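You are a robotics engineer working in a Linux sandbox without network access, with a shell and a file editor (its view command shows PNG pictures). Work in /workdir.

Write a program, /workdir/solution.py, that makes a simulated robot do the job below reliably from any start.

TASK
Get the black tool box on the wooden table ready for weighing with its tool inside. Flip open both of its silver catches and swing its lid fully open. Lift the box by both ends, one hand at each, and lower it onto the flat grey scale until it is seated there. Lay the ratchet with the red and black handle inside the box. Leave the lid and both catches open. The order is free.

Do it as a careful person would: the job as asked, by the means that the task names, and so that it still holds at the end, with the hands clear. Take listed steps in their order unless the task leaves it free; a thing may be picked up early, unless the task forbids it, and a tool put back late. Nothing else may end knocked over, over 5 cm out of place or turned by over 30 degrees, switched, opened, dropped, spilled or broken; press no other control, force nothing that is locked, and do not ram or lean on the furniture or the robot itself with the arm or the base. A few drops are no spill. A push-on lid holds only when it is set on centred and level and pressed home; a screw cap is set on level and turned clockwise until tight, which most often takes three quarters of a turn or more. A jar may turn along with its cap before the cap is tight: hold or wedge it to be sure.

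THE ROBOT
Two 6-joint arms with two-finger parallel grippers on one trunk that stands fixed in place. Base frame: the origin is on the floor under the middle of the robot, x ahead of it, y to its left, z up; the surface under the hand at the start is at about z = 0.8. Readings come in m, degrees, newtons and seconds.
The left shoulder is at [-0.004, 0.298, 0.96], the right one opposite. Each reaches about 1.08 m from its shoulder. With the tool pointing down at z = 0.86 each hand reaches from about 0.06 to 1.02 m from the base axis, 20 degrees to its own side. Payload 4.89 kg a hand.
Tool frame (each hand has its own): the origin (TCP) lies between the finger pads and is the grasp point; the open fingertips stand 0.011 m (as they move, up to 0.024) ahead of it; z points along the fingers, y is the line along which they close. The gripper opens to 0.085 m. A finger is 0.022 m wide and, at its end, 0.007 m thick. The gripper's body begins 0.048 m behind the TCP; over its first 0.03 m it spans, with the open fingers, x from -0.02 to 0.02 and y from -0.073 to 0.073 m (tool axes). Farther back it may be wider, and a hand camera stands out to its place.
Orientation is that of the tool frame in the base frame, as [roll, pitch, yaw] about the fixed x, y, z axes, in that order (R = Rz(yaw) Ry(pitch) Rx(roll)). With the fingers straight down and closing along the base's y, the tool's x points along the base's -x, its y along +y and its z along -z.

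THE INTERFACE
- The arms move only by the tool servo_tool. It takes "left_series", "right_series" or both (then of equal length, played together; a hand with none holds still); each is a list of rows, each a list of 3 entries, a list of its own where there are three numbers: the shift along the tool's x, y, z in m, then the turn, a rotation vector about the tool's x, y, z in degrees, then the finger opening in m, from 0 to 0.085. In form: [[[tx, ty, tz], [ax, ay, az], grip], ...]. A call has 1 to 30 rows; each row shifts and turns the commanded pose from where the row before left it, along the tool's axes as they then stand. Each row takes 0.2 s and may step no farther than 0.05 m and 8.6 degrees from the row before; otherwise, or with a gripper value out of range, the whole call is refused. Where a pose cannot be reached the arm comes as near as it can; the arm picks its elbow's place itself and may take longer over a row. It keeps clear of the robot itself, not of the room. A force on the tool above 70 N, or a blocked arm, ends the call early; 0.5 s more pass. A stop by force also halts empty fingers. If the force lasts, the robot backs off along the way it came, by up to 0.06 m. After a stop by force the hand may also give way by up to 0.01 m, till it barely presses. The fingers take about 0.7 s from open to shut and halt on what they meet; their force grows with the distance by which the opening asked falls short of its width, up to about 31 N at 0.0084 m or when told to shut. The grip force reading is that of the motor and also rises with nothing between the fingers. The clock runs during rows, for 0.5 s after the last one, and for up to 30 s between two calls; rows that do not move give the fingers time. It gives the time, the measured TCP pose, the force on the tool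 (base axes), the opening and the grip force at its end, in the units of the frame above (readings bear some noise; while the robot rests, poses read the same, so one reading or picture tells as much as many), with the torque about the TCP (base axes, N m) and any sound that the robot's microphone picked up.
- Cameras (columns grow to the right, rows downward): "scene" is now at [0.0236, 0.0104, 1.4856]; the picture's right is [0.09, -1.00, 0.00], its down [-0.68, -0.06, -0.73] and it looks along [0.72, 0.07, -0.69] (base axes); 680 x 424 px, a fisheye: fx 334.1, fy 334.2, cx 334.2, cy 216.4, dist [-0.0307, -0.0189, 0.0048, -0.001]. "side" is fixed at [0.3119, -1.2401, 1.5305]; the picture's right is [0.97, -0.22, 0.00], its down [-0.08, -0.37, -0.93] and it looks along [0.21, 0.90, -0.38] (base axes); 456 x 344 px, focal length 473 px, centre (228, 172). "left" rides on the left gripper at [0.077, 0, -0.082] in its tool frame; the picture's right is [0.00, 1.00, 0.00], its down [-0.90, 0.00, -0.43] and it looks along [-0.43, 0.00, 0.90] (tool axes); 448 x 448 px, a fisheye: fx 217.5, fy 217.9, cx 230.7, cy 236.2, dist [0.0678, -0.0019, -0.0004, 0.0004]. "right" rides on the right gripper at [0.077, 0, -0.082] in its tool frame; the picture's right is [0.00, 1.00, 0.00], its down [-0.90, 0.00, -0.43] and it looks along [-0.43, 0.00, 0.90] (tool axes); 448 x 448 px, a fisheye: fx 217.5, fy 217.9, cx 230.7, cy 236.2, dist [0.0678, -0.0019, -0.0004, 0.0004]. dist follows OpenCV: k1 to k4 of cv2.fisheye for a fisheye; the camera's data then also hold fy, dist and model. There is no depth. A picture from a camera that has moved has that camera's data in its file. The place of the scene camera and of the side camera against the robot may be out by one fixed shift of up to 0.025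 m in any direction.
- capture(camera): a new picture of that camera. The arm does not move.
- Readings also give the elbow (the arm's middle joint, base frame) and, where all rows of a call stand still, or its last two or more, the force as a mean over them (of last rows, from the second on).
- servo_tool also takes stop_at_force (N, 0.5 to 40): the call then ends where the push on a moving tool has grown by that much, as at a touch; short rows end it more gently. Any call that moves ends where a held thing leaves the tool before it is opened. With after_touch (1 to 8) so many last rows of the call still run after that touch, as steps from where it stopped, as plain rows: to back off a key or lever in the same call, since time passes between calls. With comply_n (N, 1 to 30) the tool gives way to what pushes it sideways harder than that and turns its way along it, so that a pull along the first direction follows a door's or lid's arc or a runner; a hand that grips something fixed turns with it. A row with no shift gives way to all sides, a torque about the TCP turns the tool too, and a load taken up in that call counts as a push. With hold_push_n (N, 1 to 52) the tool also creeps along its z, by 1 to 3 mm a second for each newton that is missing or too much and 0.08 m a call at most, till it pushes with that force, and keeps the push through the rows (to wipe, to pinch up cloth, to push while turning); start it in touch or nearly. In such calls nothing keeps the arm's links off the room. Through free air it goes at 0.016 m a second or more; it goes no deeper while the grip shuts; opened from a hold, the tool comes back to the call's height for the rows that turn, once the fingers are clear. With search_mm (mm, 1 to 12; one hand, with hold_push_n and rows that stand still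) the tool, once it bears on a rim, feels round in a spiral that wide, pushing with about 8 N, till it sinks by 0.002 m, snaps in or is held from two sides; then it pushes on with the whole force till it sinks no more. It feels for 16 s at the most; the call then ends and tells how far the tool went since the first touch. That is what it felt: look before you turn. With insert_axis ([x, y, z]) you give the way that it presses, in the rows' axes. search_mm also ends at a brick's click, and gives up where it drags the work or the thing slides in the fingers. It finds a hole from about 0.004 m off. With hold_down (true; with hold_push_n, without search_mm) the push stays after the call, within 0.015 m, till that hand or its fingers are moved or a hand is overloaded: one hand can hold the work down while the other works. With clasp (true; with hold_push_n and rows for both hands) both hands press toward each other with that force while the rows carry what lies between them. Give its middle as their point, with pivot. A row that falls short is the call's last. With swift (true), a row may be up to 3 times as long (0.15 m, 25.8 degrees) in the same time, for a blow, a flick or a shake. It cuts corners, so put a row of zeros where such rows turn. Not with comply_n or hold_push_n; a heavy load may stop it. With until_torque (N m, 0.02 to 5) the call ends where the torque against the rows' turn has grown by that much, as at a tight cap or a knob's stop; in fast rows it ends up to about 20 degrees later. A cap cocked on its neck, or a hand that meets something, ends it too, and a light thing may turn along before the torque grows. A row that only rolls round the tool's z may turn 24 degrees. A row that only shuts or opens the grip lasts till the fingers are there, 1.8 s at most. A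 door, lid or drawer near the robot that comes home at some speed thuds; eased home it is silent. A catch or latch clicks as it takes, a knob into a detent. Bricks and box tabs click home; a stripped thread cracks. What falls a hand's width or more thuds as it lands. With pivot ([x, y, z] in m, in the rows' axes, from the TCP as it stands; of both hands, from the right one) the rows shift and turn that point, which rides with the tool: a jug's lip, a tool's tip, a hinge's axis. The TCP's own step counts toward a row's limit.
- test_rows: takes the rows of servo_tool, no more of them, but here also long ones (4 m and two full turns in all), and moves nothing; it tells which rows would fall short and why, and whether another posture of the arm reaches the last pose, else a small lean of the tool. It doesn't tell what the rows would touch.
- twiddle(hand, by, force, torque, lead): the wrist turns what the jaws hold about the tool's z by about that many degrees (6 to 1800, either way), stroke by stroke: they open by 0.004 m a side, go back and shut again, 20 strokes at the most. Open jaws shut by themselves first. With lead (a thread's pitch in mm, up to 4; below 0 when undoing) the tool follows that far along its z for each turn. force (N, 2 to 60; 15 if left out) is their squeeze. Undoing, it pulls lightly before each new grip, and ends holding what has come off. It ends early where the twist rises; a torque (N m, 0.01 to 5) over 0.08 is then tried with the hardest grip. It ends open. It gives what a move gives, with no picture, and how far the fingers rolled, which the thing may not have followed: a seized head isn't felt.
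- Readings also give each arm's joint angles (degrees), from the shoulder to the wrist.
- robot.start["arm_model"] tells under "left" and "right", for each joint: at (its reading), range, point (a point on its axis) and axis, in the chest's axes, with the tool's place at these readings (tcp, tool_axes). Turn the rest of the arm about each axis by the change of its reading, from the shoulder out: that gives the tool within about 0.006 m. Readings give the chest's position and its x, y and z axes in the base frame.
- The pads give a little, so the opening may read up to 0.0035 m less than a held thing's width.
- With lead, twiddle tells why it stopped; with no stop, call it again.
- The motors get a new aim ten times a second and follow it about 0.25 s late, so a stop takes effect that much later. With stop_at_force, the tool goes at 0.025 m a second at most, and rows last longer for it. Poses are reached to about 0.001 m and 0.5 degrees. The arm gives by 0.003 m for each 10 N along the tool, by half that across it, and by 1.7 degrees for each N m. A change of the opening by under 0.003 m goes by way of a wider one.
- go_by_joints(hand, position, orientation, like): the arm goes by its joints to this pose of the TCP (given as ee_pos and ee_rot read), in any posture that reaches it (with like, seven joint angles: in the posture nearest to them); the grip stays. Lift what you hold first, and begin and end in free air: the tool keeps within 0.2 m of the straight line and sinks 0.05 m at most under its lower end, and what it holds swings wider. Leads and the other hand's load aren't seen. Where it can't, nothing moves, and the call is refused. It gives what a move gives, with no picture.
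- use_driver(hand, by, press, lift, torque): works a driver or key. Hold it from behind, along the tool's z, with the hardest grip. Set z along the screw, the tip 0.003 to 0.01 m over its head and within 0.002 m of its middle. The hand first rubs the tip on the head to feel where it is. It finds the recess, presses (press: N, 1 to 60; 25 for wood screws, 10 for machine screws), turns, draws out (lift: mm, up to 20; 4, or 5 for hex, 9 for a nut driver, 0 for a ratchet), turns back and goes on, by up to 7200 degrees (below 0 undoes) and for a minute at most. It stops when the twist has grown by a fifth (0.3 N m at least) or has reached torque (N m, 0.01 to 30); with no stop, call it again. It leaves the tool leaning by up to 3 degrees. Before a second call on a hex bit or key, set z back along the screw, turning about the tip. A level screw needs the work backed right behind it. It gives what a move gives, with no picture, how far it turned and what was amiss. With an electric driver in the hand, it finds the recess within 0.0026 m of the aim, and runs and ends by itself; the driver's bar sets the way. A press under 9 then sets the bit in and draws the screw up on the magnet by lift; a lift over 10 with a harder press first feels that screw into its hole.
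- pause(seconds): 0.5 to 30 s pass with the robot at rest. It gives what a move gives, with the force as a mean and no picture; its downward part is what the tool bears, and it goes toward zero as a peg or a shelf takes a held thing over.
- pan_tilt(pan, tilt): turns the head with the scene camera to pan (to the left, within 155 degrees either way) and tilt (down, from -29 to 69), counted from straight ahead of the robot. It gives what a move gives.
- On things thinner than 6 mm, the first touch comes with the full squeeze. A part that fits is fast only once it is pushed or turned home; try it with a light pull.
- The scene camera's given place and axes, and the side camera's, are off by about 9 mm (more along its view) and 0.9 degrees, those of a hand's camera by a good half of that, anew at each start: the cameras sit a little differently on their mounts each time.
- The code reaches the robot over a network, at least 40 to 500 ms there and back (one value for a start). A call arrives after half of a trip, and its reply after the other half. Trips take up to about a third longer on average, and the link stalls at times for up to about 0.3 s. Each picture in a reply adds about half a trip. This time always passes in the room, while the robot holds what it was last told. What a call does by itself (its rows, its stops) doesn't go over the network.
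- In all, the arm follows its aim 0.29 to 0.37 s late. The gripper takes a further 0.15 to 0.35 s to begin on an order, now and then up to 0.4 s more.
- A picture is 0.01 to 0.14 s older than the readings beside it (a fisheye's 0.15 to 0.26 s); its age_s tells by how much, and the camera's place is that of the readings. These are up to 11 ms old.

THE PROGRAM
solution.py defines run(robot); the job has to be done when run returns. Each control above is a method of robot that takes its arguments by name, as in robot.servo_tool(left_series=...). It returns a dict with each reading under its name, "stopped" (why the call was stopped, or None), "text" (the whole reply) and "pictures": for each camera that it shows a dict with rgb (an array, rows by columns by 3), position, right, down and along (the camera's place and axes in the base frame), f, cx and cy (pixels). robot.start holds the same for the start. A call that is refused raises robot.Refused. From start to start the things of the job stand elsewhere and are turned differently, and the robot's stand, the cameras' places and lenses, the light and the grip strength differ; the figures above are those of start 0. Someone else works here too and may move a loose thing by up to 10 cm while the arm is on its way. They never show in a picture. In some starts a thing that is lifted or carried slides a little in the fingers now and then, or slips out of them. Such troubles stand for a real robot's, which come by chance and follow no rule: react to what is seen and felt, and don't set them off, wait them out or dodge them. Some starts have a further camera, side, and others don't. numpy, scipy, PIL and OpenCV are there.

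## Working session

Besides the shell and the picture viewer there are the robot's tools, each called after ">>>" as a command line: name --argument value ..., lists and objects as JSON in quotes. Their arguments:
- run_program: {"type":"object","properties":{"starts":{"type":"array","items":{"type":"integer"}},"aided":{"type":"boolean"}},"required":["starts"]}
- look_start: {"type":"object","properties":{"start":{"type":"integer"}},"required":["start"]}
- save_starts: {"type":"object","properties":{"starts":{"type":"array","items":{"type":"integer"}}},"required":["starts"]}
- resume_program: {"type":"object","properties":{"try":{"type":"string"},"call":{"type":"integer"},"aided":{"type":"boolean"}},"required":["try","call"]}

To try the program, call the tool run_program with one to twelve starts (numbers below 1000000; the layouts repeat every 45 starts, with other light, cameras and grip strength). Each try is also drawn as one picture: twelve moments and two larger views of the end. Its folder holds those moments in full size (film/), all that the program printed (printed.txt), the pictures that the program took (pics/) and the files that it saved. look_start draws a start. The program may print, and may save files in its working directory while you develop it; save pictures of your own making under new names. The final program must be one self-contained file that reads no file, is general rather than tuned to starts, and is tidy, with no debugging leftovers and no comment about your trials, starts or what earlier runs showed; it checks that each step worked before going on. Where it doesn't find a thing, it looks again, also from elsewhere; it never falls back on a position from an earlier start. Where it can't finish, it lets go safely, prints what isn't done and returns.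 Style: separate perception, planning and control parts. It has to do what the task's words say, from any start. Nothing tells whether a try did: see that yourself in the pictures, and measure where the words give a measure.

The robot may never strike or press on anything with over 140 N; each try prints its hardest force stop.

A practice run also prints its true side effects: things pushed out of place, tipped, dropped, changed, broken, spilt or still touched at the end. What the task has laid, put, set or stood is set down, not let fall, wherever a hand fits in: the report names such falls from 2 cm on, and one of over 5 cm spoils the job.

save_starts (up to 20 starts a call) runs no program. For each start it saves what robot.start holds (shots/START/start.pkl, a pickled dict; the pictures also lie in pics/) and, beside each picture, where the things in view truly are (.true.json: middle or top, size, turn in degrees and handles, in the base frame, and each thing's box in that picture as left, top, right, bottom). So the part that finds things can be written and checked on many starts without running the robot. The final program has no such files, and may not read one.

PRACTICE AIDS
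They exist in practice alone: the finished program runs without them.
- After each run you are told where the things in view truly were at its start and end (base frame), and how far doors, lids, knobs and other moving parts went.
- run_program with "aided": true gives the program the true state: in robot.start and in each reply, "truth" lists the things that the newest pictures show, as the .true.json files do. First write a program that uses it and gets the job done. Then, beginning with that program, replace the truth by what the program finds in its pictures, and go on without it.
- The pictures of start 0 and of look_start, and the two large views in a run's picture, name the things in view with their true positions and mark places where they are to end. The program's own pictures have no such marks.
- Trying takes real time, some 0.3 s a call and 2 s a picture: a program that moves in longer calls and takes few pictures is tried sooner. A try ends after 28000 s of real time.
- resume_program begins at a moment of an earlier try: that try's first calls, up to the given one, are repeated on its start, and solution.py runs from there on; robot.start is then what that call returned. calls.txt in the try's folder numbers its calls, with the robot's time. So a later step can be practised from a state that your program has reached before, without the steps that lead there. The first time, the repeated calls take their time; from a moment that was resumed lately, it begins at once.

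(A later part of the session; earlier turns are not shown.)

```bash
cd /workdir; ls -la . src runs pics | head -100; cat src/p0_common.py
```

```text
.:
total 76
drwxr-xr-x  7 agent agent 4096 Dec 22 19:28 .
drwxr-xr-x 22 root  root  4096 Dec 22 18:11 ..
-rw-r--r--  1 agent agent 2215 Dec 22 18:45 cam.py
-rw-r--r--  1 agent agent 1221 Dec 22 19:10 e1.py
-rw-r--r--  1 agent agent 3137 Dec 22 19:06 explib.py
-rw-r--r--  1 agent agent 1040 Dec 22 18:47 g1.py
-rw-r--r--  1 agent agent  419 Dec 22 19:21 g2.py
-rw-r--r--  1 agent agent 1484 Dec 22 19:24 g3.py
-rw-r--r--  1 agent agent 1269 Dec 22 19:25 g4.py
-rw-r--r--  1 agent agent  778 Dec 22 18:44 mont.py
drwxr-xr-x  2 agent agent 4096 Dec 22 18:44 pics
drwxr-xr-x  8 agent agent 4096 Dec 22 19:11 runs
drwxr-xr-x 62 agent agent 4096 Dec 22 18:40 shots
-rw-r--r--  1 agent agent 4358 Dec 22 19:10 solution.py
drwxr-xr-x  2 agent agent 4096 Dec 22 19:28 src
drwxr-xr-x  3 agent agent 4096 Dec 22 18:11 start0
-rw-r--r--  1 agent agent  572 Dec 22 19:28 t_kin.py
-rw-r--r--  1 agent agent  275 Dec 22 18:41 tr.py

pics:
total 14180
drwxr-xr-x 2 agent agent    4096 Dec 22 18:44 .
drwxr-xr-x 7 agent agent    4096 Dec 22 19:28 ..
-rw-r--r-- 1 agent agent 1538685 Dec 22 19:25 a.png
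-rw-r--r-- 1 agent agent 4332071 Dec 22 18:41 m0.png
-rw-r--r-- 1 agent agent 4292953 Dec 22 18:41 m1.png
-rw-r--r-- 1 agent agent 4338030 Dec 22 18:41 m2.png

runs:
total 32
drwxr-xr-x 8 agent agent 4096 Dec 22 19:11 .
drwxr-xr-x 7 agent agent 4096 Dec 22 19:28 ..
drwxr-xr-x 4 agent agent 4096 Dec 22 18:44 004_start6
drwxr-xr-x 4 agent agent 4096 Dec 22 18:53 005_start31
drwxr-xr-x 4 agent agent 4096 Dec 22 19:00 006_start31
drwxr-xr-x 4 agent agent 4096 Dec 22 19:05 007_start32
drwxr-xr-x 4 agent agent 4096 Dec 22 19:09 008_start32
drwxr-xr-x 4 agent agent 4096 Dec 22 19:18 009_start31

src:
total 24
drwxr-xr-x 2 agent agent  4096 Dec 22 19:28 .
drwxr-xr-x 7 agent agent  4096 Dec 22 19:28 ..
-rw-r--r-- 1 agent agent 15642 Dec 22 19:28 p0_common.py
"""Open a tool box, lay a ratchet in it and set it on a scale with both hands.

The file has five parts: shapes and geometry, perception, planning, control
and the job itself. Poses are 4 x 4 matrices in the base frame, lengths are
metres and angles are degrees unless a name or a comment says otherwise.
"""
import itertools
from dataclasses import dataclass, field, replace

import cv2
import numpy as np
from scipy.spatial.transform import Rotation

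# =============================================================================
# Shapes and geometry
# =============================================================================

HANDS = ("left", "right")
X, Y, Z = np.eye(3)

TABLE_Z = 0.8
TABLE_HALF = (0.65, 0.45)       # the fence runs along the table's +y edge
FENCE_GAP = 0.133               # from that edge to the fence's panels
POST_GAP = 0.110                # and to its posts
POSTS = (-0.45, 0.38)           # where these stand along the edge

# Box frame: origin under the middle of its floor, catches toward -x.
BOX_HALF = (0.1, 0.2)
BOX_RIM = 0.12
BOX_TOP = 0.163
BOX_WALL = 0.004
BOX_WEIGHT = 22.0
HINGE = np.array([0.102, 0.0, 0.121])
LID_OPEN = 105.0
LID_BAR = np.array([-0.128, 0.0, 0.141])
OPEN_BALANCE = 0.043            # x of the open box's centre of mass

# Scale frame: origin on the table under its middle.
SCALE_HALF = (0.085, 0.11)
SCALE_TOP = 0.018
TARE = np.array([0.055, -0.086, SCALE_TOP])
TARE_RADIUS = 0.010

# Ratchet frame: origin on the table under its middle, head toward +x.
RATCHET_HALF = (0.1, 0.017)
RATCHET_TOP = 0.032

FULL_OPENING = 0.085


class Setback(Exception):
    """A step did not work out; the job looks again and goes on from there."""


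def unit(v):
    v = np.asarray(v, float)
    return v / np.linalg.norm(v, axis=-1, keepdims=True)


def pose(place=(0.0, 0.0, 0.0), turn=np.eye(3)):
    """Poses from places (..., 3) and rotations (..., 3, 3)."""
    place, turn = np.asarray(place, float), np.asarray(turn, float)
    out = np.zeros(np.broadcast_shapes(place.shape[:-1], turn.shape[:-2]) + (4, 4))
    out[..., :3, :3], out[..., :3, 3], out[..., 3, 3] = turn, place, 1.0
    return out


def about(axis, angle):
    """Rotations by one or many angles about an axis."""
    angle = np.radians(np.asarray(angle, float))
    turns = Rotation.from_rotvec(angle.reshape(-1, 1) * unit(axis)).as_matrix()
    return turns.reshape(angle.shape + (3, 3))


def aimed(z_axis, x_hint):
    """Rotations with the given z axis and their x axis nearest to the hint."""
    z_axis, x_hint = np.broadcast_arrays(unit(z_axis), np.asarray(x_hint, float))
    y_axis = unit(np.cross(z_axis, x_hint))
    return np.stack([np.cross(y_axis, z_axis), y_axis, z_axis], -1)


def flat_pose(x, y, yaw, z=TABLE_Z):
    return pose(np.stack(np.broadcast_arrays(x, y, z), -1), about(Z, yaw))


def yaw_of(frame):
    return np.degrees(np.arctan2(frame[..., 1, 0], frame[..., 0, 0]))


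def wrapped(angle):
    return (angle + 180.0) % 360.0 - 180.0


def inverse(frame):
    back = np.swapaxes(frame[..., :3, :3], -1, -2)
    return pose(-(back @ frame[..., :3, 3:])[..., 0], back)


def apply(frame, points):
    """Points (..., n, 3) or one point (3,), taken out of frames (..., 4, 4)."""
    points = np.asarray(points, float)
    if points.ndim == 1:
        return frame[..., :3, :3] @ points + frame[..., :3, 3]
    return points @ np.swapaxes(frame[..., :3, :3], -1, -2) + frame[..., None, :3, 3]


def shifted(frame, by):
    """The frame moved by a vector given in the axes of its parent."""
    return pose(frame[..., :3, 3] + by, frame[..., :3, :3])


def backed(tool, by):
    """The tool drawn back along its fingers."""
    return shifted(tool, -by * tool[..., :3, 2])


def apart(a, b):
    """Distance and angle between two poses."""
    turn = Rotation.from_matrix(a[:3, :3].T @ b[:3, :3]).magnitude()
    return np.linalg.norm(a[:3, 3] - b[:3, 3]), np.degrees(turn)


def between(a, b, shares):
    """Poses on the straight way from a to b."""
    shares = np.asarray(shares, float)[:, None]
    turn = Rotation.from_matrix(a[:3, :3].T @ b[:3, :3]).as_rotvec()
    return pose(a[:3, 3] + shares * (b[:3, 3] - a[:3, 3]),
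                a[:3, :3] @ Rotation.from_rotvec(shares * turn).as_matrix())


def steps_between(a, b, length, angle):
    distance, turn = apart(a, b)
    return max(1, int(np.ceil(max(distance / length, turn / angle))))


def filled(waypoints, length=0.025, angle=8.0):
    """The waypoints with poses added so that no step is longer than given."""
    out = [waypoints[0][None]]
    for a, b in zip(waypoints, waypoints[1:]):
        count = steps_between(a, b, length, angle)
        out.append(between(a, b, np.arange(1, count + 1) / count))
    return np.concatenate(out)


def swung(angle):
    """What turns the shut lid to this angle, in the box frame."""
    turn = about(Y, angle)
    return pose(HINGE - turn @ HINGE, turn)


@dataclass
class Block:
    """A cuboid: the pose of its middle and its half sizes."""
    frame: np.ndarray
    half: np.ndarray

    @classmethod
    def spanning(cls, xs, ys, zs):
        ends = np.array([xs, ys, zs], float)
        return cls(pose(ends.mean(1)), np.abs(ends[:, 1] - ends[:, 0]) / 2)

    def placed(self, frame):
        return Block(frame @ self.frame, self.half)

    def distance(self, points):
        """Signed distance of points from the surface."""
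        over = np.abs(apply(inverse(self.frame), points)) - self.half
        x, y, z = over[..., 0], over[..., 1], over[..., 2]
        outside = np.sqrt(np.maximum(x, 0) ** 2 + np.maximum(y, 0) ** 2 + np.maximum(z, 0) ** 2)
        return outside + np.minimum(np.maximum(np.maximum(x, y), z), 0)

    def hides(self, eye, points, inset=0.002):
        """Whether the block lies between the eye and each point."""
        into = inverse(self.frame)
        start = apply(into, eye)
        way = apply(into, points) - start + 1e-9
        half = np.maximum(self.half - inset, 1e-4)
        low, high = (-half - start) / way, (half - start) / way
        enter, leave = np.minimum(low, high).max(-1), np.maximum(low, high).min(-1)
        return (enter < leave) & (enter < 1) & (leave > 0)

    def surface_points(self, spacing=0.04):
        axes = [np.linspace(-h, h, max(2, int(np.ceil(2 * h / spacing)) + 1)) for h in self.half]
        grid = np.stack(np.meshgrid(*axes), -1).reshape(-1, 3)
        return apply(self.frame, grid[(np.abs(grid) > self.half - 1e-9).any(1)])


def slab(half, zs):
    return Block.spanning((-half[0], half[0]), (-half[1], half[1]), zs)


BODY = slab(BOX_HALF, (0.0, BOX_RIM))
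LID = slab(BOX_HALF, (BOX_RIM, BOX_TOP))
SHUT_BOX = slab(BOX_HALF, (0.0, BOX_TOP))
LID_HANDLE = Block.spanning((-0.134, -0.1), (-0.05, 0.05), (0.135, 0.147))
SCALE = slab(SCALE_HALF, (0.0, SCALE_TOP))
RATCHET = slab(RATCHET_HALF, (0.0, RATCHET_TOP))


def catch_block(side, is_open):
    ys, zs = ((0.11, 0.184), (0.07, 0.113)) if is_open else ((0.108, 0.139), (0.08, 0.153))
    return Block.spanning((-0.133, -0.1), side * np.array(ys), zs)


def wall_blocks():
    """The floor and the four walls of the box's body, by name."""
    (dx, dy), zs = BOX_HALF, (0.0, BOX_RIM)
    return {
        "floor": slab(BOX_HALF, (0.0, BOX_WALL)),
        "front": Block.spanning((-dx, BOX_WALL - dx), (-dy, dy), zs),
        "back": Block.spanning((dx - BOX_WALL, dx), (-dy, dy), zs),
        "end+1": Block.spanning((-dx, dx), (dy - BOX_WALL, dy), zs),
        "end-1": Block.spanning((-dx, dx), (-dy, BOX_WALL - dy), zs),
    }


@dataclass
class World:
    """What is known of the things: their poses and how far the job has come."""
    table: np.ndarray = None
    box: np.ndarray = None
    scale: np.ndarray = None
    ratchet: np.ndarray = None
    open_catches: frozenset = frozenset()
    lid: float = 0.0
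    ratchet_inside: bool = False
    on_scale: bool = False
    bare: object = None         # tells for points whether the table is bare there

    def box_blocks(self, without=()):
        """The parts of the box by which things may bump, in the box frame."""
        parts = wall_blocks() if self.lid else {"body": BODY}
        parts["lid"] = LID.placed(swung(self.lid))
        parts["handle"] = LID_HANDLE.placed(swung(self.lid))
        for side in (1, -1):
            parts[f"catch{side:+d}"] = catch_block(side, side in self.open_catches)
        return [block for name, block in parts.items() if name not in without]

    def fence_blocks(self):
        if self.table is None:
            return []
        edge, zs = TABLE_HALF[1], (-0.8, 2.0)
        blocks = [Block.spanning((-3, 3), (edge + FENCE_GAP, 2), zs)]
        blocks += [Block.spanning((x - 0.05, x + 0.05), (edge + POST_GAP, 2), zs) for x in POSTS]
        return [block.placed(self.table) for block in blocks]

    def loose_blocks(self, without=()):
        """The scale and the ratchet, in the base frame."""
        things = (("scale", SCALE, self.scale), ("ratchet", RATCHET, self.ratchet))
        return [block.placed(frame) for name, block, frame in things
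                if frame is not None and name not in without]


def fingertip(opening):
    """How far the fingertips stand ahead of the TCP at this opening."""
    return np.sqrt(0.057 ** 2 - (opening / 2 - 0.006) ** 2) - 0.0328


def hand_spheres(opening):
    """Spheres (x, y, z, radius, room wanted) that fill a hand; its camera comes last."""
    half, tip = opening / 2, fingertip(opening)
    finger = [(x, half + 0.0035, tip - back, 0.004, 0.001)
              for x in (-0.007, 0.007) for back in (0.004, 0.019, 0.034)]
    finger += [(0.0, half + 0.012, tip - 0.038, 0.011, 0.002)]
    finger += [(x, half + 0.009, tip - 0.047, 0.008, 0.002) for x in (-0.012, 0.012)]
    finger += [(x, half + 0.023, tip - 0.054, 0.011, 0.003) for x in (-0.009, 0.009)]
    finger += [(0.0, 0.053 + 0.16 * half, -0.064 - 0.5 * half, 0.015, 0.004),
               (0.0, 0.018, -0.075, 0.023, 0.004)]
    spheres = finger + [(x, -y, z, radius, room) for x, y, z, radius, room in finger]
    spheres += [(0.0, 0.0, z, 0.041, 0.006) for z in (-0.115, -0.15, -0.195)]
    spheres += [(0.05, 0.0, -0.11, 0.02, 0.006), (0.082, 0.0, -0.093, 0.028, 0.006)]
    return np.array(spheres)


class Arm:
    """Closed-form kinematics of one arm (elbow up, wrist unflipped) and its bulk."""

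    LINK_RADII = np.array([0.06] * 3 + [0.052] * 4 + [0.062] * 3 + [0.044] * 5 + [0.045] * 6)
    LINK_ROOM = 0.01

    def __init__(self, hand, reading):
        model = reading["arm_model"][hand]
        points, axes = np.array(model["point"]), np.array(model["axis"])
        normal = unit(axes[1])

        def across(a, b):
            return np.linalg.norm(np.cross(b - a, normal))

        self.hand = hand
        self.side = 1 if hand == "left" else -1
        self.shoulder = points[0] + reading["chest position"]
        self.upper = across(points[1], points[3])
        self.fore = across(points[3], points[4])
        self.offset = abs((points[5] - points[0]) @ normal)
        self.wrist = (points[6] - points[5]) @ axes[5] * self.side
        self.tool = np.linalg.norm(model["tcp"] - points[5] - self.side * self.wrist * axes[5])
        self.limits = np.array(model["range"])[[0, 1, 3, 4, 5, 6]]
        self.limits[4] = (20.0, 160.0)

    def _plane(self, heading):
        zero = np.zeros_like(heading)
        return (np.stack([np.cos(heading), np.sin(heading), zero], -1),
                np.stack([-np.sin(heading), np.cos(heading), zero], -1))

    def joints(self, tool):
        """Joint angles for tool poses, and the slack (m) left to reach and joint ends."""
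        fingers = tool[..., :3, 2]
        centre = tool[..., :3, 3] - self.tool * fingers - self.shoulder
        radius = np.hypot(centre[..., 0], centre[..., 1])
        heading = np.arctan2(centre[..., 1], centre[..., 0])
        heading = heading + self.side * np.arcsin(np.minimum(self.offset / (radius + 1e-9), 1))
        ahead, normal = self._plane(heading)
        bend = np.arccos(np.clip(-self.side * (fingers * normal).sum(-1), -1, 1))
        pitch = np.arctan2(-(fingers * ahead).sum(-1), -fingers[..., 2])
        out = (centre * ahead).sum(-1) - self.wrist * np.cos(pitch)
        up = centre[..., 2] + self.wrist * np.sin(pitch)
        span = np.hypot(out, up)
        elbow = np.arccos(np.clip((span ** 2 - self.upper ** 2 - self.fore ** 2)
                                  / (2 * self.upper * self.fore), -1, 1))
        lean = np.arctan2(out, up) - np.arctan2(self.fore * np.sin(elbow),
                                                self.upper + self.fore * np.cos(elbow))
        axis = np.cos(pitch)[..., None] * ahead - np.sin(pitch)[..., None] * Z
        roll = np.arctan2(-self.side * (axis * tool[..., :3, 1]).sum(-1),
                          -(axis * tool[..., :3, 0]).sum(-1))
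        angles = np.degrees(np.stack(
            [-self.side * heading, lean, elbow, lean + elbow - pitch, bend, roll], -1))
        to_ends = np.minimum(angles - self.limits[:, 0], self.limits[:, 1] - angles).min(-1)
        slack = np.minimum(self.upper + self.fore - 0.008 - span, 0.003 * (to_ends - 5))
        return angles, np.minimum(slack, radius - self.offset - 0.04)

    def _skeleton(self, angles):
        q = np.radians(angles)
        ahead, normal = self._plane(-self.side * q[..., 0])
        q = q[..., None]
        lean, reach = q[..., 1, :], q[..., 1, :] + q[..., 2, :]
        pitch = reach - q[..., 3, :]
        elbow = self.shoulder + self.upper * (np.sin(lean) * ahead + np.cos(lean) * Z)
        wrist = elbow + self.fore * (np.sin(reach) * ahead + np.cos(reach) * Z)
        axis = np.cos(pitch) * ahead - np.sin(pitch) * Z
        inward = -self.side * normal
        fingers = (-np.sin(q[..., 4, :]) * (np.sin(pitch) * ahead + np.cos(pitch) * Z)
                   + np.cos(q[..., 4, :]) * inward)
        return elbow, wrist, inward, axis, fingers

    def tool_pose(self, angles):
        _, wrist, inward, axis, fingers = self._skeleton(angles)
        roll = np.radians(angles[..., 5:6])
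        x_axis = -np.cos(roll) * axis + self.side * np.sin(roll) * np.cross(fingers, axis)
        place = wrist + self.offset * inward + self.wrist * axis + self.tool * fingers
        return pose(place, aimed(fingers, x_axis))

    def spheres(self, tool, opening, angles=None):
        """Centres (..., n, 3), radii and wanted room of spheres that fill the arm."""
        if angles is None:
            angles = self.joints(tool)[0]
        elbow, wrist, inward, axis, fingers = self._skeleton(angles)
        root = self.shoulder + 0 * elbow
        corner = wrist + self.offset * inward
        links = [root - 0.1 * Z, root, root + 0.15 * inward]
        links += [root + 0.138 * inward + s * (elbow - root) for s in (0.2, 0.4, 0.6, 0.8)]
        links += [elbow + s * inward for s in (0.15, 0.08, 0.01)]
        links += [elbow + 0.007 * inward + s * (wrist - elbow) for s in (0.2, 0.38, 0.55, 0.7, 0.85)]
        links += [wrist - 0.018 * inward, wrist + 0.055 * inward, corner - 0.015 * axis,
                  corner + 0.05 * axis, corner + self.wrist * axis - 0.02 * fingers,
                  corner + self.wrist * axis + 0.02 * fingers]
        hand = hand_spheres(opening)
        centres = np.concatenate([np.stack(links, -2), apply(tool, hand[:, :3])], -2)
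        room = np.concatenate([np.full(len(links), self.LINK_ROOM), hand[:, 4]])
        return centres, np.concatenate([self.LINK_RADII, hand[:, 3]]), room


def tool_of(reading, hand):
    turn = Rotation.from_euler("xyz", reading[hand + "_ee_rot"], degrees=True)
    return pose(reading[hand + "_ee_pos"], turn.as_matrix())
```

```bash
cd /workdir; cat tr.py cam.py mont.py explib.py; cat solution.py | tail -120
```

```text
import json,glob,pickle
def truth(s):
    T={}
    for f in glob.glob(f'/workdir/shots/{s}/pics/*.true.json'):
        for t in json.load(open(f))['things']:
            T[t['name']]=t
    return T
def start(s): return pickle.load(open(f'/workdir/shots/{s}/start.pkl','rb'))
import numpy as np, cv2, json
class Cam:
    def __init__(s,p):
        s.rgb=p.get('rgb'); s.p=np.array(p['position'],float)
        s.R=np.array([p['right'],p['down'],p['along']],float)
        s.f=p['f']; s.fy=p.get('fy',p['f']); s.cx=p['cx']; s.cy=p['cy']; s.k=np.array(p['dist']) if p.get('model')=='fisheye' else None
    def proj(s,P):
        q=(np.asarray(P,float)-s.p)@s.R.T
        if s.k is None:
            return np.stack([s.cx+s.f*q[...,0]/q[...,2],s.cy+s.fy*q[...,1]/q[...,2]],-1)
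        r=np.hypot(q[...,0],q[...,1])+1e-12; t=np.arctan2(r,q[...,2]); t2=t*t; k=s.k
        d=t*(1+t2*(k[0]+t2*(k[1]+t2*(k[2]+t2*k[3]))))
        d=np.where(t>1.5,10,d)
        return np.stack([s.cx+s.f*d*q[...,0]/r,s.cy+s.fy*d*q[...,1]/r],-1)
    def ray(s,uv):
        uv=np.asarray(uv,float); x=(uv[...,0]-s.cx)/s.f; y=(uv[...,1]-s.cy)/s.fy
        if s.k is None:
            q=np.stack([x,y,np.ones_like(x)],-1); q/=np.linalg.norm(q,axis=-1,keepdims=True); return q@s.R
        d=np.hypot(x,y)+1e-12; t=d.copy(); k=s.k
        for _ in range(12):
            t2=t*t; t=d/(1+t2*(k[0]+t2*(k[1]+t2*(k[2]+t2*k[3]))))
        return np.stack([np.sin(t)*x/d,np.sin(t)*y/d,np.cos(t)],-1)@s.R
    def onz(s,uv,z):
        r=s.ray(uv); return s.p+r*((z-s.p[2])/r[...,2])[...,None]
    def plane(s,o,u,v,ur,vr,res):
        U,V=np.meshgrid(np.arange(ur[0],ur[1],res*np.sign(ur[1]-ur[0])),np.arange(vr[0],vr[1],res*np.sign(vr[1]-vr[0])))
        P=np.array(o)+U[...,None]*np.array(u)+V[...,None]*np.array(v)
        m=s.proj(P).astype(np.float32)
        return cv2.remap(s.rgb,m[...,0],m[...,1],cv2.INTER_CUBIC)
def load(path):
    p=json.load(open(path+'.json')); p['rgb']=cv2.imread(path+'.png')[:,:,::-1].copy(); return Cam(p)
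def grid(im,ur,vr,res,step):
    im=im.copy()
    for a in np.arange(np.ceil(min(ur)/step),max(ur)/step)*step:
        x=int(round(abs(a-ur[0])/res)); cv2.line(im,(x,0),(x,im.shape[0]),(0,160,255),1); cv2.putText(im,'%.3g'%round(a,4),(x+2,12),0,0.4,(0,255,0),1)
    for a in np.arange(np.ceil(min(vr)/step),max(vr)/step)*step:
        y=int(round(abs(a-vr[0])/res)); cv2.line(im,(0,y),(im.shape[1],y),(0,160,255),1); cv2.putText(im,'%.3g'%round(a,4),(2,y-2),0,0.4,(0,255,0),1)
    return im
import sys,cv2,numpy as np,os
def mont(files,out,cols=3,scale=1.0,crop=None):
    ims=[]
    for f in files:
        im=cv2.imread(f)
        if crop: im=im[crop[1]:crop[3],crop[0]:crop[2]]
        im=cv2.resize(im,None,fx=scale,fy=scale,interpolation=cv2.INTER_CUBIC if scale>1 else cv2.INTER_AREA)
        cv2.putText(im,os.path.basename(f)[:-4],(3,16),0,0.5,(0,255,0),1); ims.append(im)
    h=max(i.shape[0] for i in ims); w=max(i.shape[1] for i in ims)
    ims=[np.pad(i,((0,h-i.shape[0]),(0,w-i.shape[1]),(0,0))) for i in ims]
    while len(ims)%cols: ims.append(np.zeros_like(ims[0]))
    cv2.imwrite(out,np.vstack([np.hstack(ims[i:i+cols]) for i in range(0,len(ims),cols)]))
if __name__=='__main__':
    mont(sys.argv[4:],sys.argv[1],int(sys.argv[2]),float(sys.argv[3]))
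import numpy as np, time
from scipy.spatial.transform import Rotation as Rot
np.set_printoptions(precision=4,suppress=True,linewidth=200)
def R_of(rpy): return Rot.from_euler('xyz',rpy,degrees=True).as_matrix()
def frame(z,x):
    z=np.array(z,float); z/=np.linalg.norm(z); x=np.array(x,float); x-=z*(x@z); x/=np.linalg.norm(x)
    return np.column_stack([x,np.cross(z,x),z])
class X:
    def __init__(s,robot):
        s.robot=robot; s.r=robot.start; s.cmd={}; s.g={h:min(0.085,s.r[h+'_width']) for h in ('left','right')}; s.sync(); s.T={}; s.tr(robot.start)
    def tr(s,r):
        for t in r.get('truth',[]): s.T[t['name']]=t
    def meas(s,h): return np.array(s.r[h+'_ee_pos']),R_of(s.r[h+'_ee_rot'])
    def sync(s):
        for h in ('left','right'): s.cmd[h]=s.meas(h)
    def box(s):
        b=s.T['tool box']; Rb=R_of([0,0,b['yaw']]); c=np.array(b['centre'])-[0,0,0.06]
        return (lambda v:c+Rb@np.array(v,float)),(lambda v:Rb@np.array(v,float))
    def go(s,ds=0.04,da=8,tag='',hold=0,g=None,**kw):
        paths={h:kw.pop(h) for h in ('left','right') if h in kw}
        rows={h:[] for h in paths}
        if g is not None:
            for h in paths: s.g[h]=g
        for i in range(len(next(iter(paths.values())))):
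            n=1
            for h in paths:
                p0,R0=s.cmd[h]; p1,R1=paths[h][i]
                n=max(n,int(np.ceil(max(np.linalg.norm(p1-p0)/ds,np.degrees(Rot.from_matrix(R0.T@R1).magnitude())/da))))
            for h in paths:
                p0,R0=s.cmd[h]; p1,R1=paths[h][i]; p1=np.array(p1,float)
                rv=Rot.from_matrix(R0.T@R1).as_rotvec(); R=R0
                for _ in range(n):
                    rows[h].append([(R.T@(p1-p0)/n).tolist(),np.degrees(rv/n).tolist(),s.g[h]]); R=R@Rot.from_rotvec(rv/n).as_matrix()
                s.cmd[h]=(p1,R1)
        for h in paths: rows[h]+=[[[0,0,0],[0,0,0],s.g[h]]]*hold
        N=len(next(iter(rows.values())))
        for i in range(0,N,30):
            s.r=s.robot.servo_tool(**{h+'_series':rows[h][i:i+30] for h in rows},**kw); s.tr(s.r)
            if s.r['stopped']:
                for h in paths: s.cmd[h]=s.meas(h)
                break
        s.say(tag,paths)
    def say(s,tag,hs):
        r=s.r
        known=('mean force','clock','_ee_','contact_force','wrist_torque','_width','gripper_force','joint angles','_elbow','joints allow','chest','head pan','stops so far')
        extra=[l for l in r['text'].split('\n') if not any(k in l for k in known)]
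        print(tag,'t',r['clock'],*[f"| {h} p{np.array(r[h+'_ee_pos'])} e{(1000*(s.meas(h)[0]-s.cmd[h][0])).round(1)} F{r.get(h+'_mean force',r[h+'_contact_force'])} M{r[h+'_wrist_torque']} w{r[h+'_width']} g{r[h+'_gripper_force']}" for h in hs],extra)
    def grip(s,g,*hs,tag='grip'):
        s.go(g=g,tag=tag,**{h:[s.cmd[h]] for h in hs})
    def cap(s,c):
        r=s.robot.capture(camera=c); s.tr(r); return r['pictures'][c]
    def state(s):
        print('   ',{k.replace('tool box','tb'):(v.get('now') if 'now' in v else (v['centre'],v['yaw'],v['tilt'])) for k,v in s.T.items() if 'inside' not in k and 'ratchet' not in k and ('now' in v or 'tilt' in v)})
import numpy as np, time
from scipy.spatial.transform import Rotation as Rot
np.set_printoptions(precision=4,suppress=True,linewidth=200)
def R_of(rpy): return Rot.from_euler('xyz',rpy,degrees=True).as_matrix()
def frame(z,x):
    z=np.array(z,float); z/=np.linalg.norm(z); x=np.array(x,float); x-=z*(x@z); x/=np.linalg.norm(x)
    return np.column_stack([x,np.cross(z,x),z])
class X:
    def __init__(s,robot):
        s.robot=robot; s.r=robot.start; s.cmd={}; s.g={h:min(0.085,s.r[h+'_width']) for h in ('left','right')}; s.sync(); s.T={}; s.tr(robot.start)
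    def tr(s,r):
        for t in r.get('truth',[]): s.T[t['name']]=t
    def meas(s,h): return np.array(s.r[h+'_ee_pos']),R_of(s.r[h+'_ee_rot'])
    def sync(s):
        for h in ('left','right'): s.cmd[h]=s.meas(h)
    def box(s):
        b=s.T['tool box']; Rb=R_of([0,0,b['yaw']]); c=np.array(b['centre'])-[0,0,0.06]
        return (lambda v:c+Rb@np.array(v,float)),(lambda v:Rb@np.array(v,float))
    def go(s,ds=0.04,da=8,tag='',hold=0,g=None,**kw):
        paths={h:kw.pop(h) for h in ('left','right') if h in kw}
        rows={h:[] for h in paths}
        if g is not None:
            for h in paths: s.g[h]=g
        for i in range(len(next(iter(paths.values())))):
            n=1
            for h in paths:
                p0,R0=s.cmd[h]; p1,R1=paths[h][i]
                n=max(n,int(np.ceil(max(np.linalg.norm(p1-p0)/ds,np.degrees(Rot.from_matrix(R0.T@R1).magnitude())/da))))
            for h in paths:
                p0,R0=s.cmd[h]; p1,R1=paths[h][i]; p1=np.array(p1,float)
                rv=Rot.from_matrix(R0.T@R1).as_rotvec(); R=R0
                for _ in range(n):
                    rows[h].append([(R.T@(p1-p0)/n).tolist(),np.degrees(rv/n).tolist(),s.g[h]]); R=R@Rot.from_rotvec(rv/n).as_matrix()
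                s.cmd[h]=(p1,R1)
        for h in paths: rows[h]+=[[[0,0,0],[0,0,0],s.g[h]]]*hold
        N=len(next(iter(rows.values())))
        for i in range(0,N,30):
            s.r=s.robot.servo_tool(**{h+'_series':rows[h][i:i+30] for h in rows},**kw); s.tr(s.r)
            if s.r['stopped']:
                for h in paths: s.cmd[h]=s.meas(h)
                break
        s.say(tag,paths)
    def say(s,tag,hs):
        r=s.r
        known=('mean force','clock','_ee_','contact_force','wrist_torque','_width','gripper_force','joint angles','_elbow','joints allow','chest','head pan','stops so far')
        extra=[l for l in r['text'].split('\n') if not any(k in l for k in known)]
        print(tag,'t',r['clock'],*[f"| {h} p{np.array(r[h+'_ee_pos'])} e{(1000*(s.meas(h)[0]-s.cmd[h][0])).round(1)} F{r.get(h+'_mean force',r[h+'_contact_force'])} M{r[h+'_wrist_torque']} w{r[h+'_width']} g{r[h+'_gripper_force']}" for h in hs],extra)
    def grip(s,g,*hs,tag='grip'):
        s.go(g=g,tag=tag,**{h:[s.cmd[h]] for h in hs})
    def cap(s,c):
        r=s.robot.capture(camera=c); s.tr(r); return r['pictures'][c]
    def state(s):
        print('   ',{k.replace('tool box','tb'):(v.get('now') if 'now' in v else (v['centre'],v['yaw'],v['tilt'])) for k,v in s.T.items() if 'inside' not in k and 'ratchet' not in k and ('now' in v or 'tilt' in v)})
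def run(robot):
    x=X(robot)
    c=np.array([0.677,0.172,0.8]); W=lambda v:c+v
    Rd=frame([0,0,-1],[-1,0,0])
    def both(gx,z,**k): x.go(left=[(W([gx,0.198,z]),Rd)],right=[(W([gx,-0.198,z]),Rd)],**k)
    for gx in (0.04,0.055):
        both(gx,0.17,tag='pre'); both(gx,0.105,ds=0.015,tag='in',hold=3); x.grip(0,'left','right')
        both(gx,0.125,ds=0.005,tag='lift',hold=3); x.state()
        both(gx,0.145,ds=0.005,tag='lift',hold=20); x.state()
        both(gx,0.105,ds=0.005,tag='down',hold=3); x.grip(0.04,'left','right'); x.state()
    both(0.03,0.3,tag='up')
    x.go(right=[([0.4,-0.35,1.2],Rd)],tag='park')
    robot.pan_tilt(pan=55,tilt=25)
    R=frame([0,1,-0.6],[0,0,1])
    x.go(left=[([0.55,0.35,1.2],frame([0,0,-1],[0,1,0])),([0.55,0.4,1.15],R)],g=0,tag='turn'); x.cap('left')
    for px,pz in ((0.55,1.0),(0.55,1.1),(0.55,1.2),(0.55,1.28),(0.45,1.1),(0.4,1.1),(0.35,1.1)):
        x.go(left=[([px,0.52,pz],R)],tag='at',hold=2)
        x.go(left=[([px,0.68,pz],R)],ds=0.006,tag='probe',stop_at_force=3)
        print('   corner',x.meas('left')[0]+R@[-0.011,0,0.024])
        x.go(left=[([px,0.52,pz],R)],tag='back')
    x.go(left=[([0.3,0.2,1.1],frame([0,0,-1],[0,1,0]))],tag='away');x.cap('scene')
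```

```bash
cd /workdir; ls shots/0 shots/0/pics; cat shots/0/pics/000_scene.true.json | head -c 3500; echo; cat shots/0/pics/000_scene.json; ls runs/*/pics | head -80; python3 mont.py pics/a.png 3 1.0 shots/0/pics/000_scene.png shots/0/pics/000_left.png shots/0/pics/000_right.png shots/5/pics/000_scene.png shots/5/pics/000_left.png shots/5/pics/000_right.png
```

```text
shots/0:
pics
start.pkl

shots/0/pics:
000_left.json
000_left.png
000_left.true.json
000_right.json
000_right.png
000_right.true.json
000_scene.json
000_scene.png
000_scene.true.json
000_side.json
000_side.png
000_side.true.json
{"time_s": 0.0, "things": [{"name": "left tool box catch", "centre": [0.912, -0.152, 0.918], "handles": [[0.921, -0.163, 0.934]], "moves": "turns", "axis": [0.88, -0.48, 0.0], "pivot": [0.908, -0.14, 0.891], "now": 0.0, "shut_open": [0.0, 80.0]}, {"name": "right tool box catch", "centre": [1.035, 0.073, 0.918], "handles": [[1.049, 0.072, 0.934]], "moves": "turns", "axis": [-0.88, 0.48, 0.0], "pivot": [1.023, 0.07, 0.891], "now": 0.0, "shut_open": [0.0, 80.0]}, {"name": "tool box lid", "centre": [0.879, 0.012, 0.952], "handles": [[0.988, -0.047, 0.941]], "moves": "turns", "axis": [-0.48, -0.88, 0.0], "pivot": [0.786, 0.063, 0.921], "now": -0.0, "shut_open": [0.0, 105.0], "box": [281, 123, 428, 202]}, {"name": "tool box", "centre": [0.876, 0.014, 0.86], "size": [0.2, 0.4, 0.12], "yaw": 151.0, "tilt": 0, "foot_top_z": [0.8, 0.92], "box": [284, 158, 426, 233]}, {"name": "parts scale", "centre": [0.567, 0.179, 0.809], "size": [0.17, 0.22, 0.018], "yaw": -166.0, "tilt": 0, "foot_top_z": [0.8, 0.818], "box": [243, 229, 330, 288]}, {"name": "ratchet", "centre": [0.428, -0.334, 0.816], "size": [0.199, 0.034, 0.032], "yaw": -172.0, "tilt": 0, "foot_top_z": [0.8, 0.832], "handles": [[0.48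, -0.327, 0.812]], "box": [462, 276, 505, 352]}]}
{"position": [0.0236, 0.0104, 1.4856], "right": [0.0943, -0.9955, 0.0], "down": [-0.6831, -0.0647, -0.7275], "along": [0.7243, 0.0686, -0.6861], "f": 334.1, "cx": 334.2, "cy": 216.4, "fy": 334.2, "dist": [-0.0307, -0.0189, 0.0048, -0.001], "model": "fisheye", "age_s": 0.257}runs/004_start6/pics:
000_left.json
000_left.png
000_right.json
000_right.png
000_scene.json
000_scene.png
000_side.json
000_side.png
005_left.json
005_left.png
007_left.json
007_left.png
009_left.json
009_left.png
010_scene.json
010_scene.png
012_left.json
012_left.png
016_left.json
016_left.png
019_left.json
019_left.png
023_left.json
023_left.png
026_right.json
026_right.png

runs/005_start31/pics:
000_left.json
000_left.png
000_right.json
000_right.png
000_scene.json
000_scene.png
000_side.json
000_side.png
005_left.json
005_left.png
016_scene.json
016_scene.png
030_scene.json
030_scene.png
034_left.json
034_left.png
048_scene.json
048_scene.png
049_side.json
049_side.png
051_left.json
051_left.png
054_right.json
054_right.png

runs/006_start31/pics:
064_side.json
064_side.png
067_side.json
067_side.png
077_scene.json
077_scene.png
078_side.json
078_side.png
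081_scene.json
081_scene.png

runs/007_start32/pics:
000_left.json
000_left.png
000_right.json
000_right.png
000_scene.json
000_scene.png
000_side.json
000_side.png
004_left.json
004_left.png

runs/008_start32/pics:
000_left.json
```

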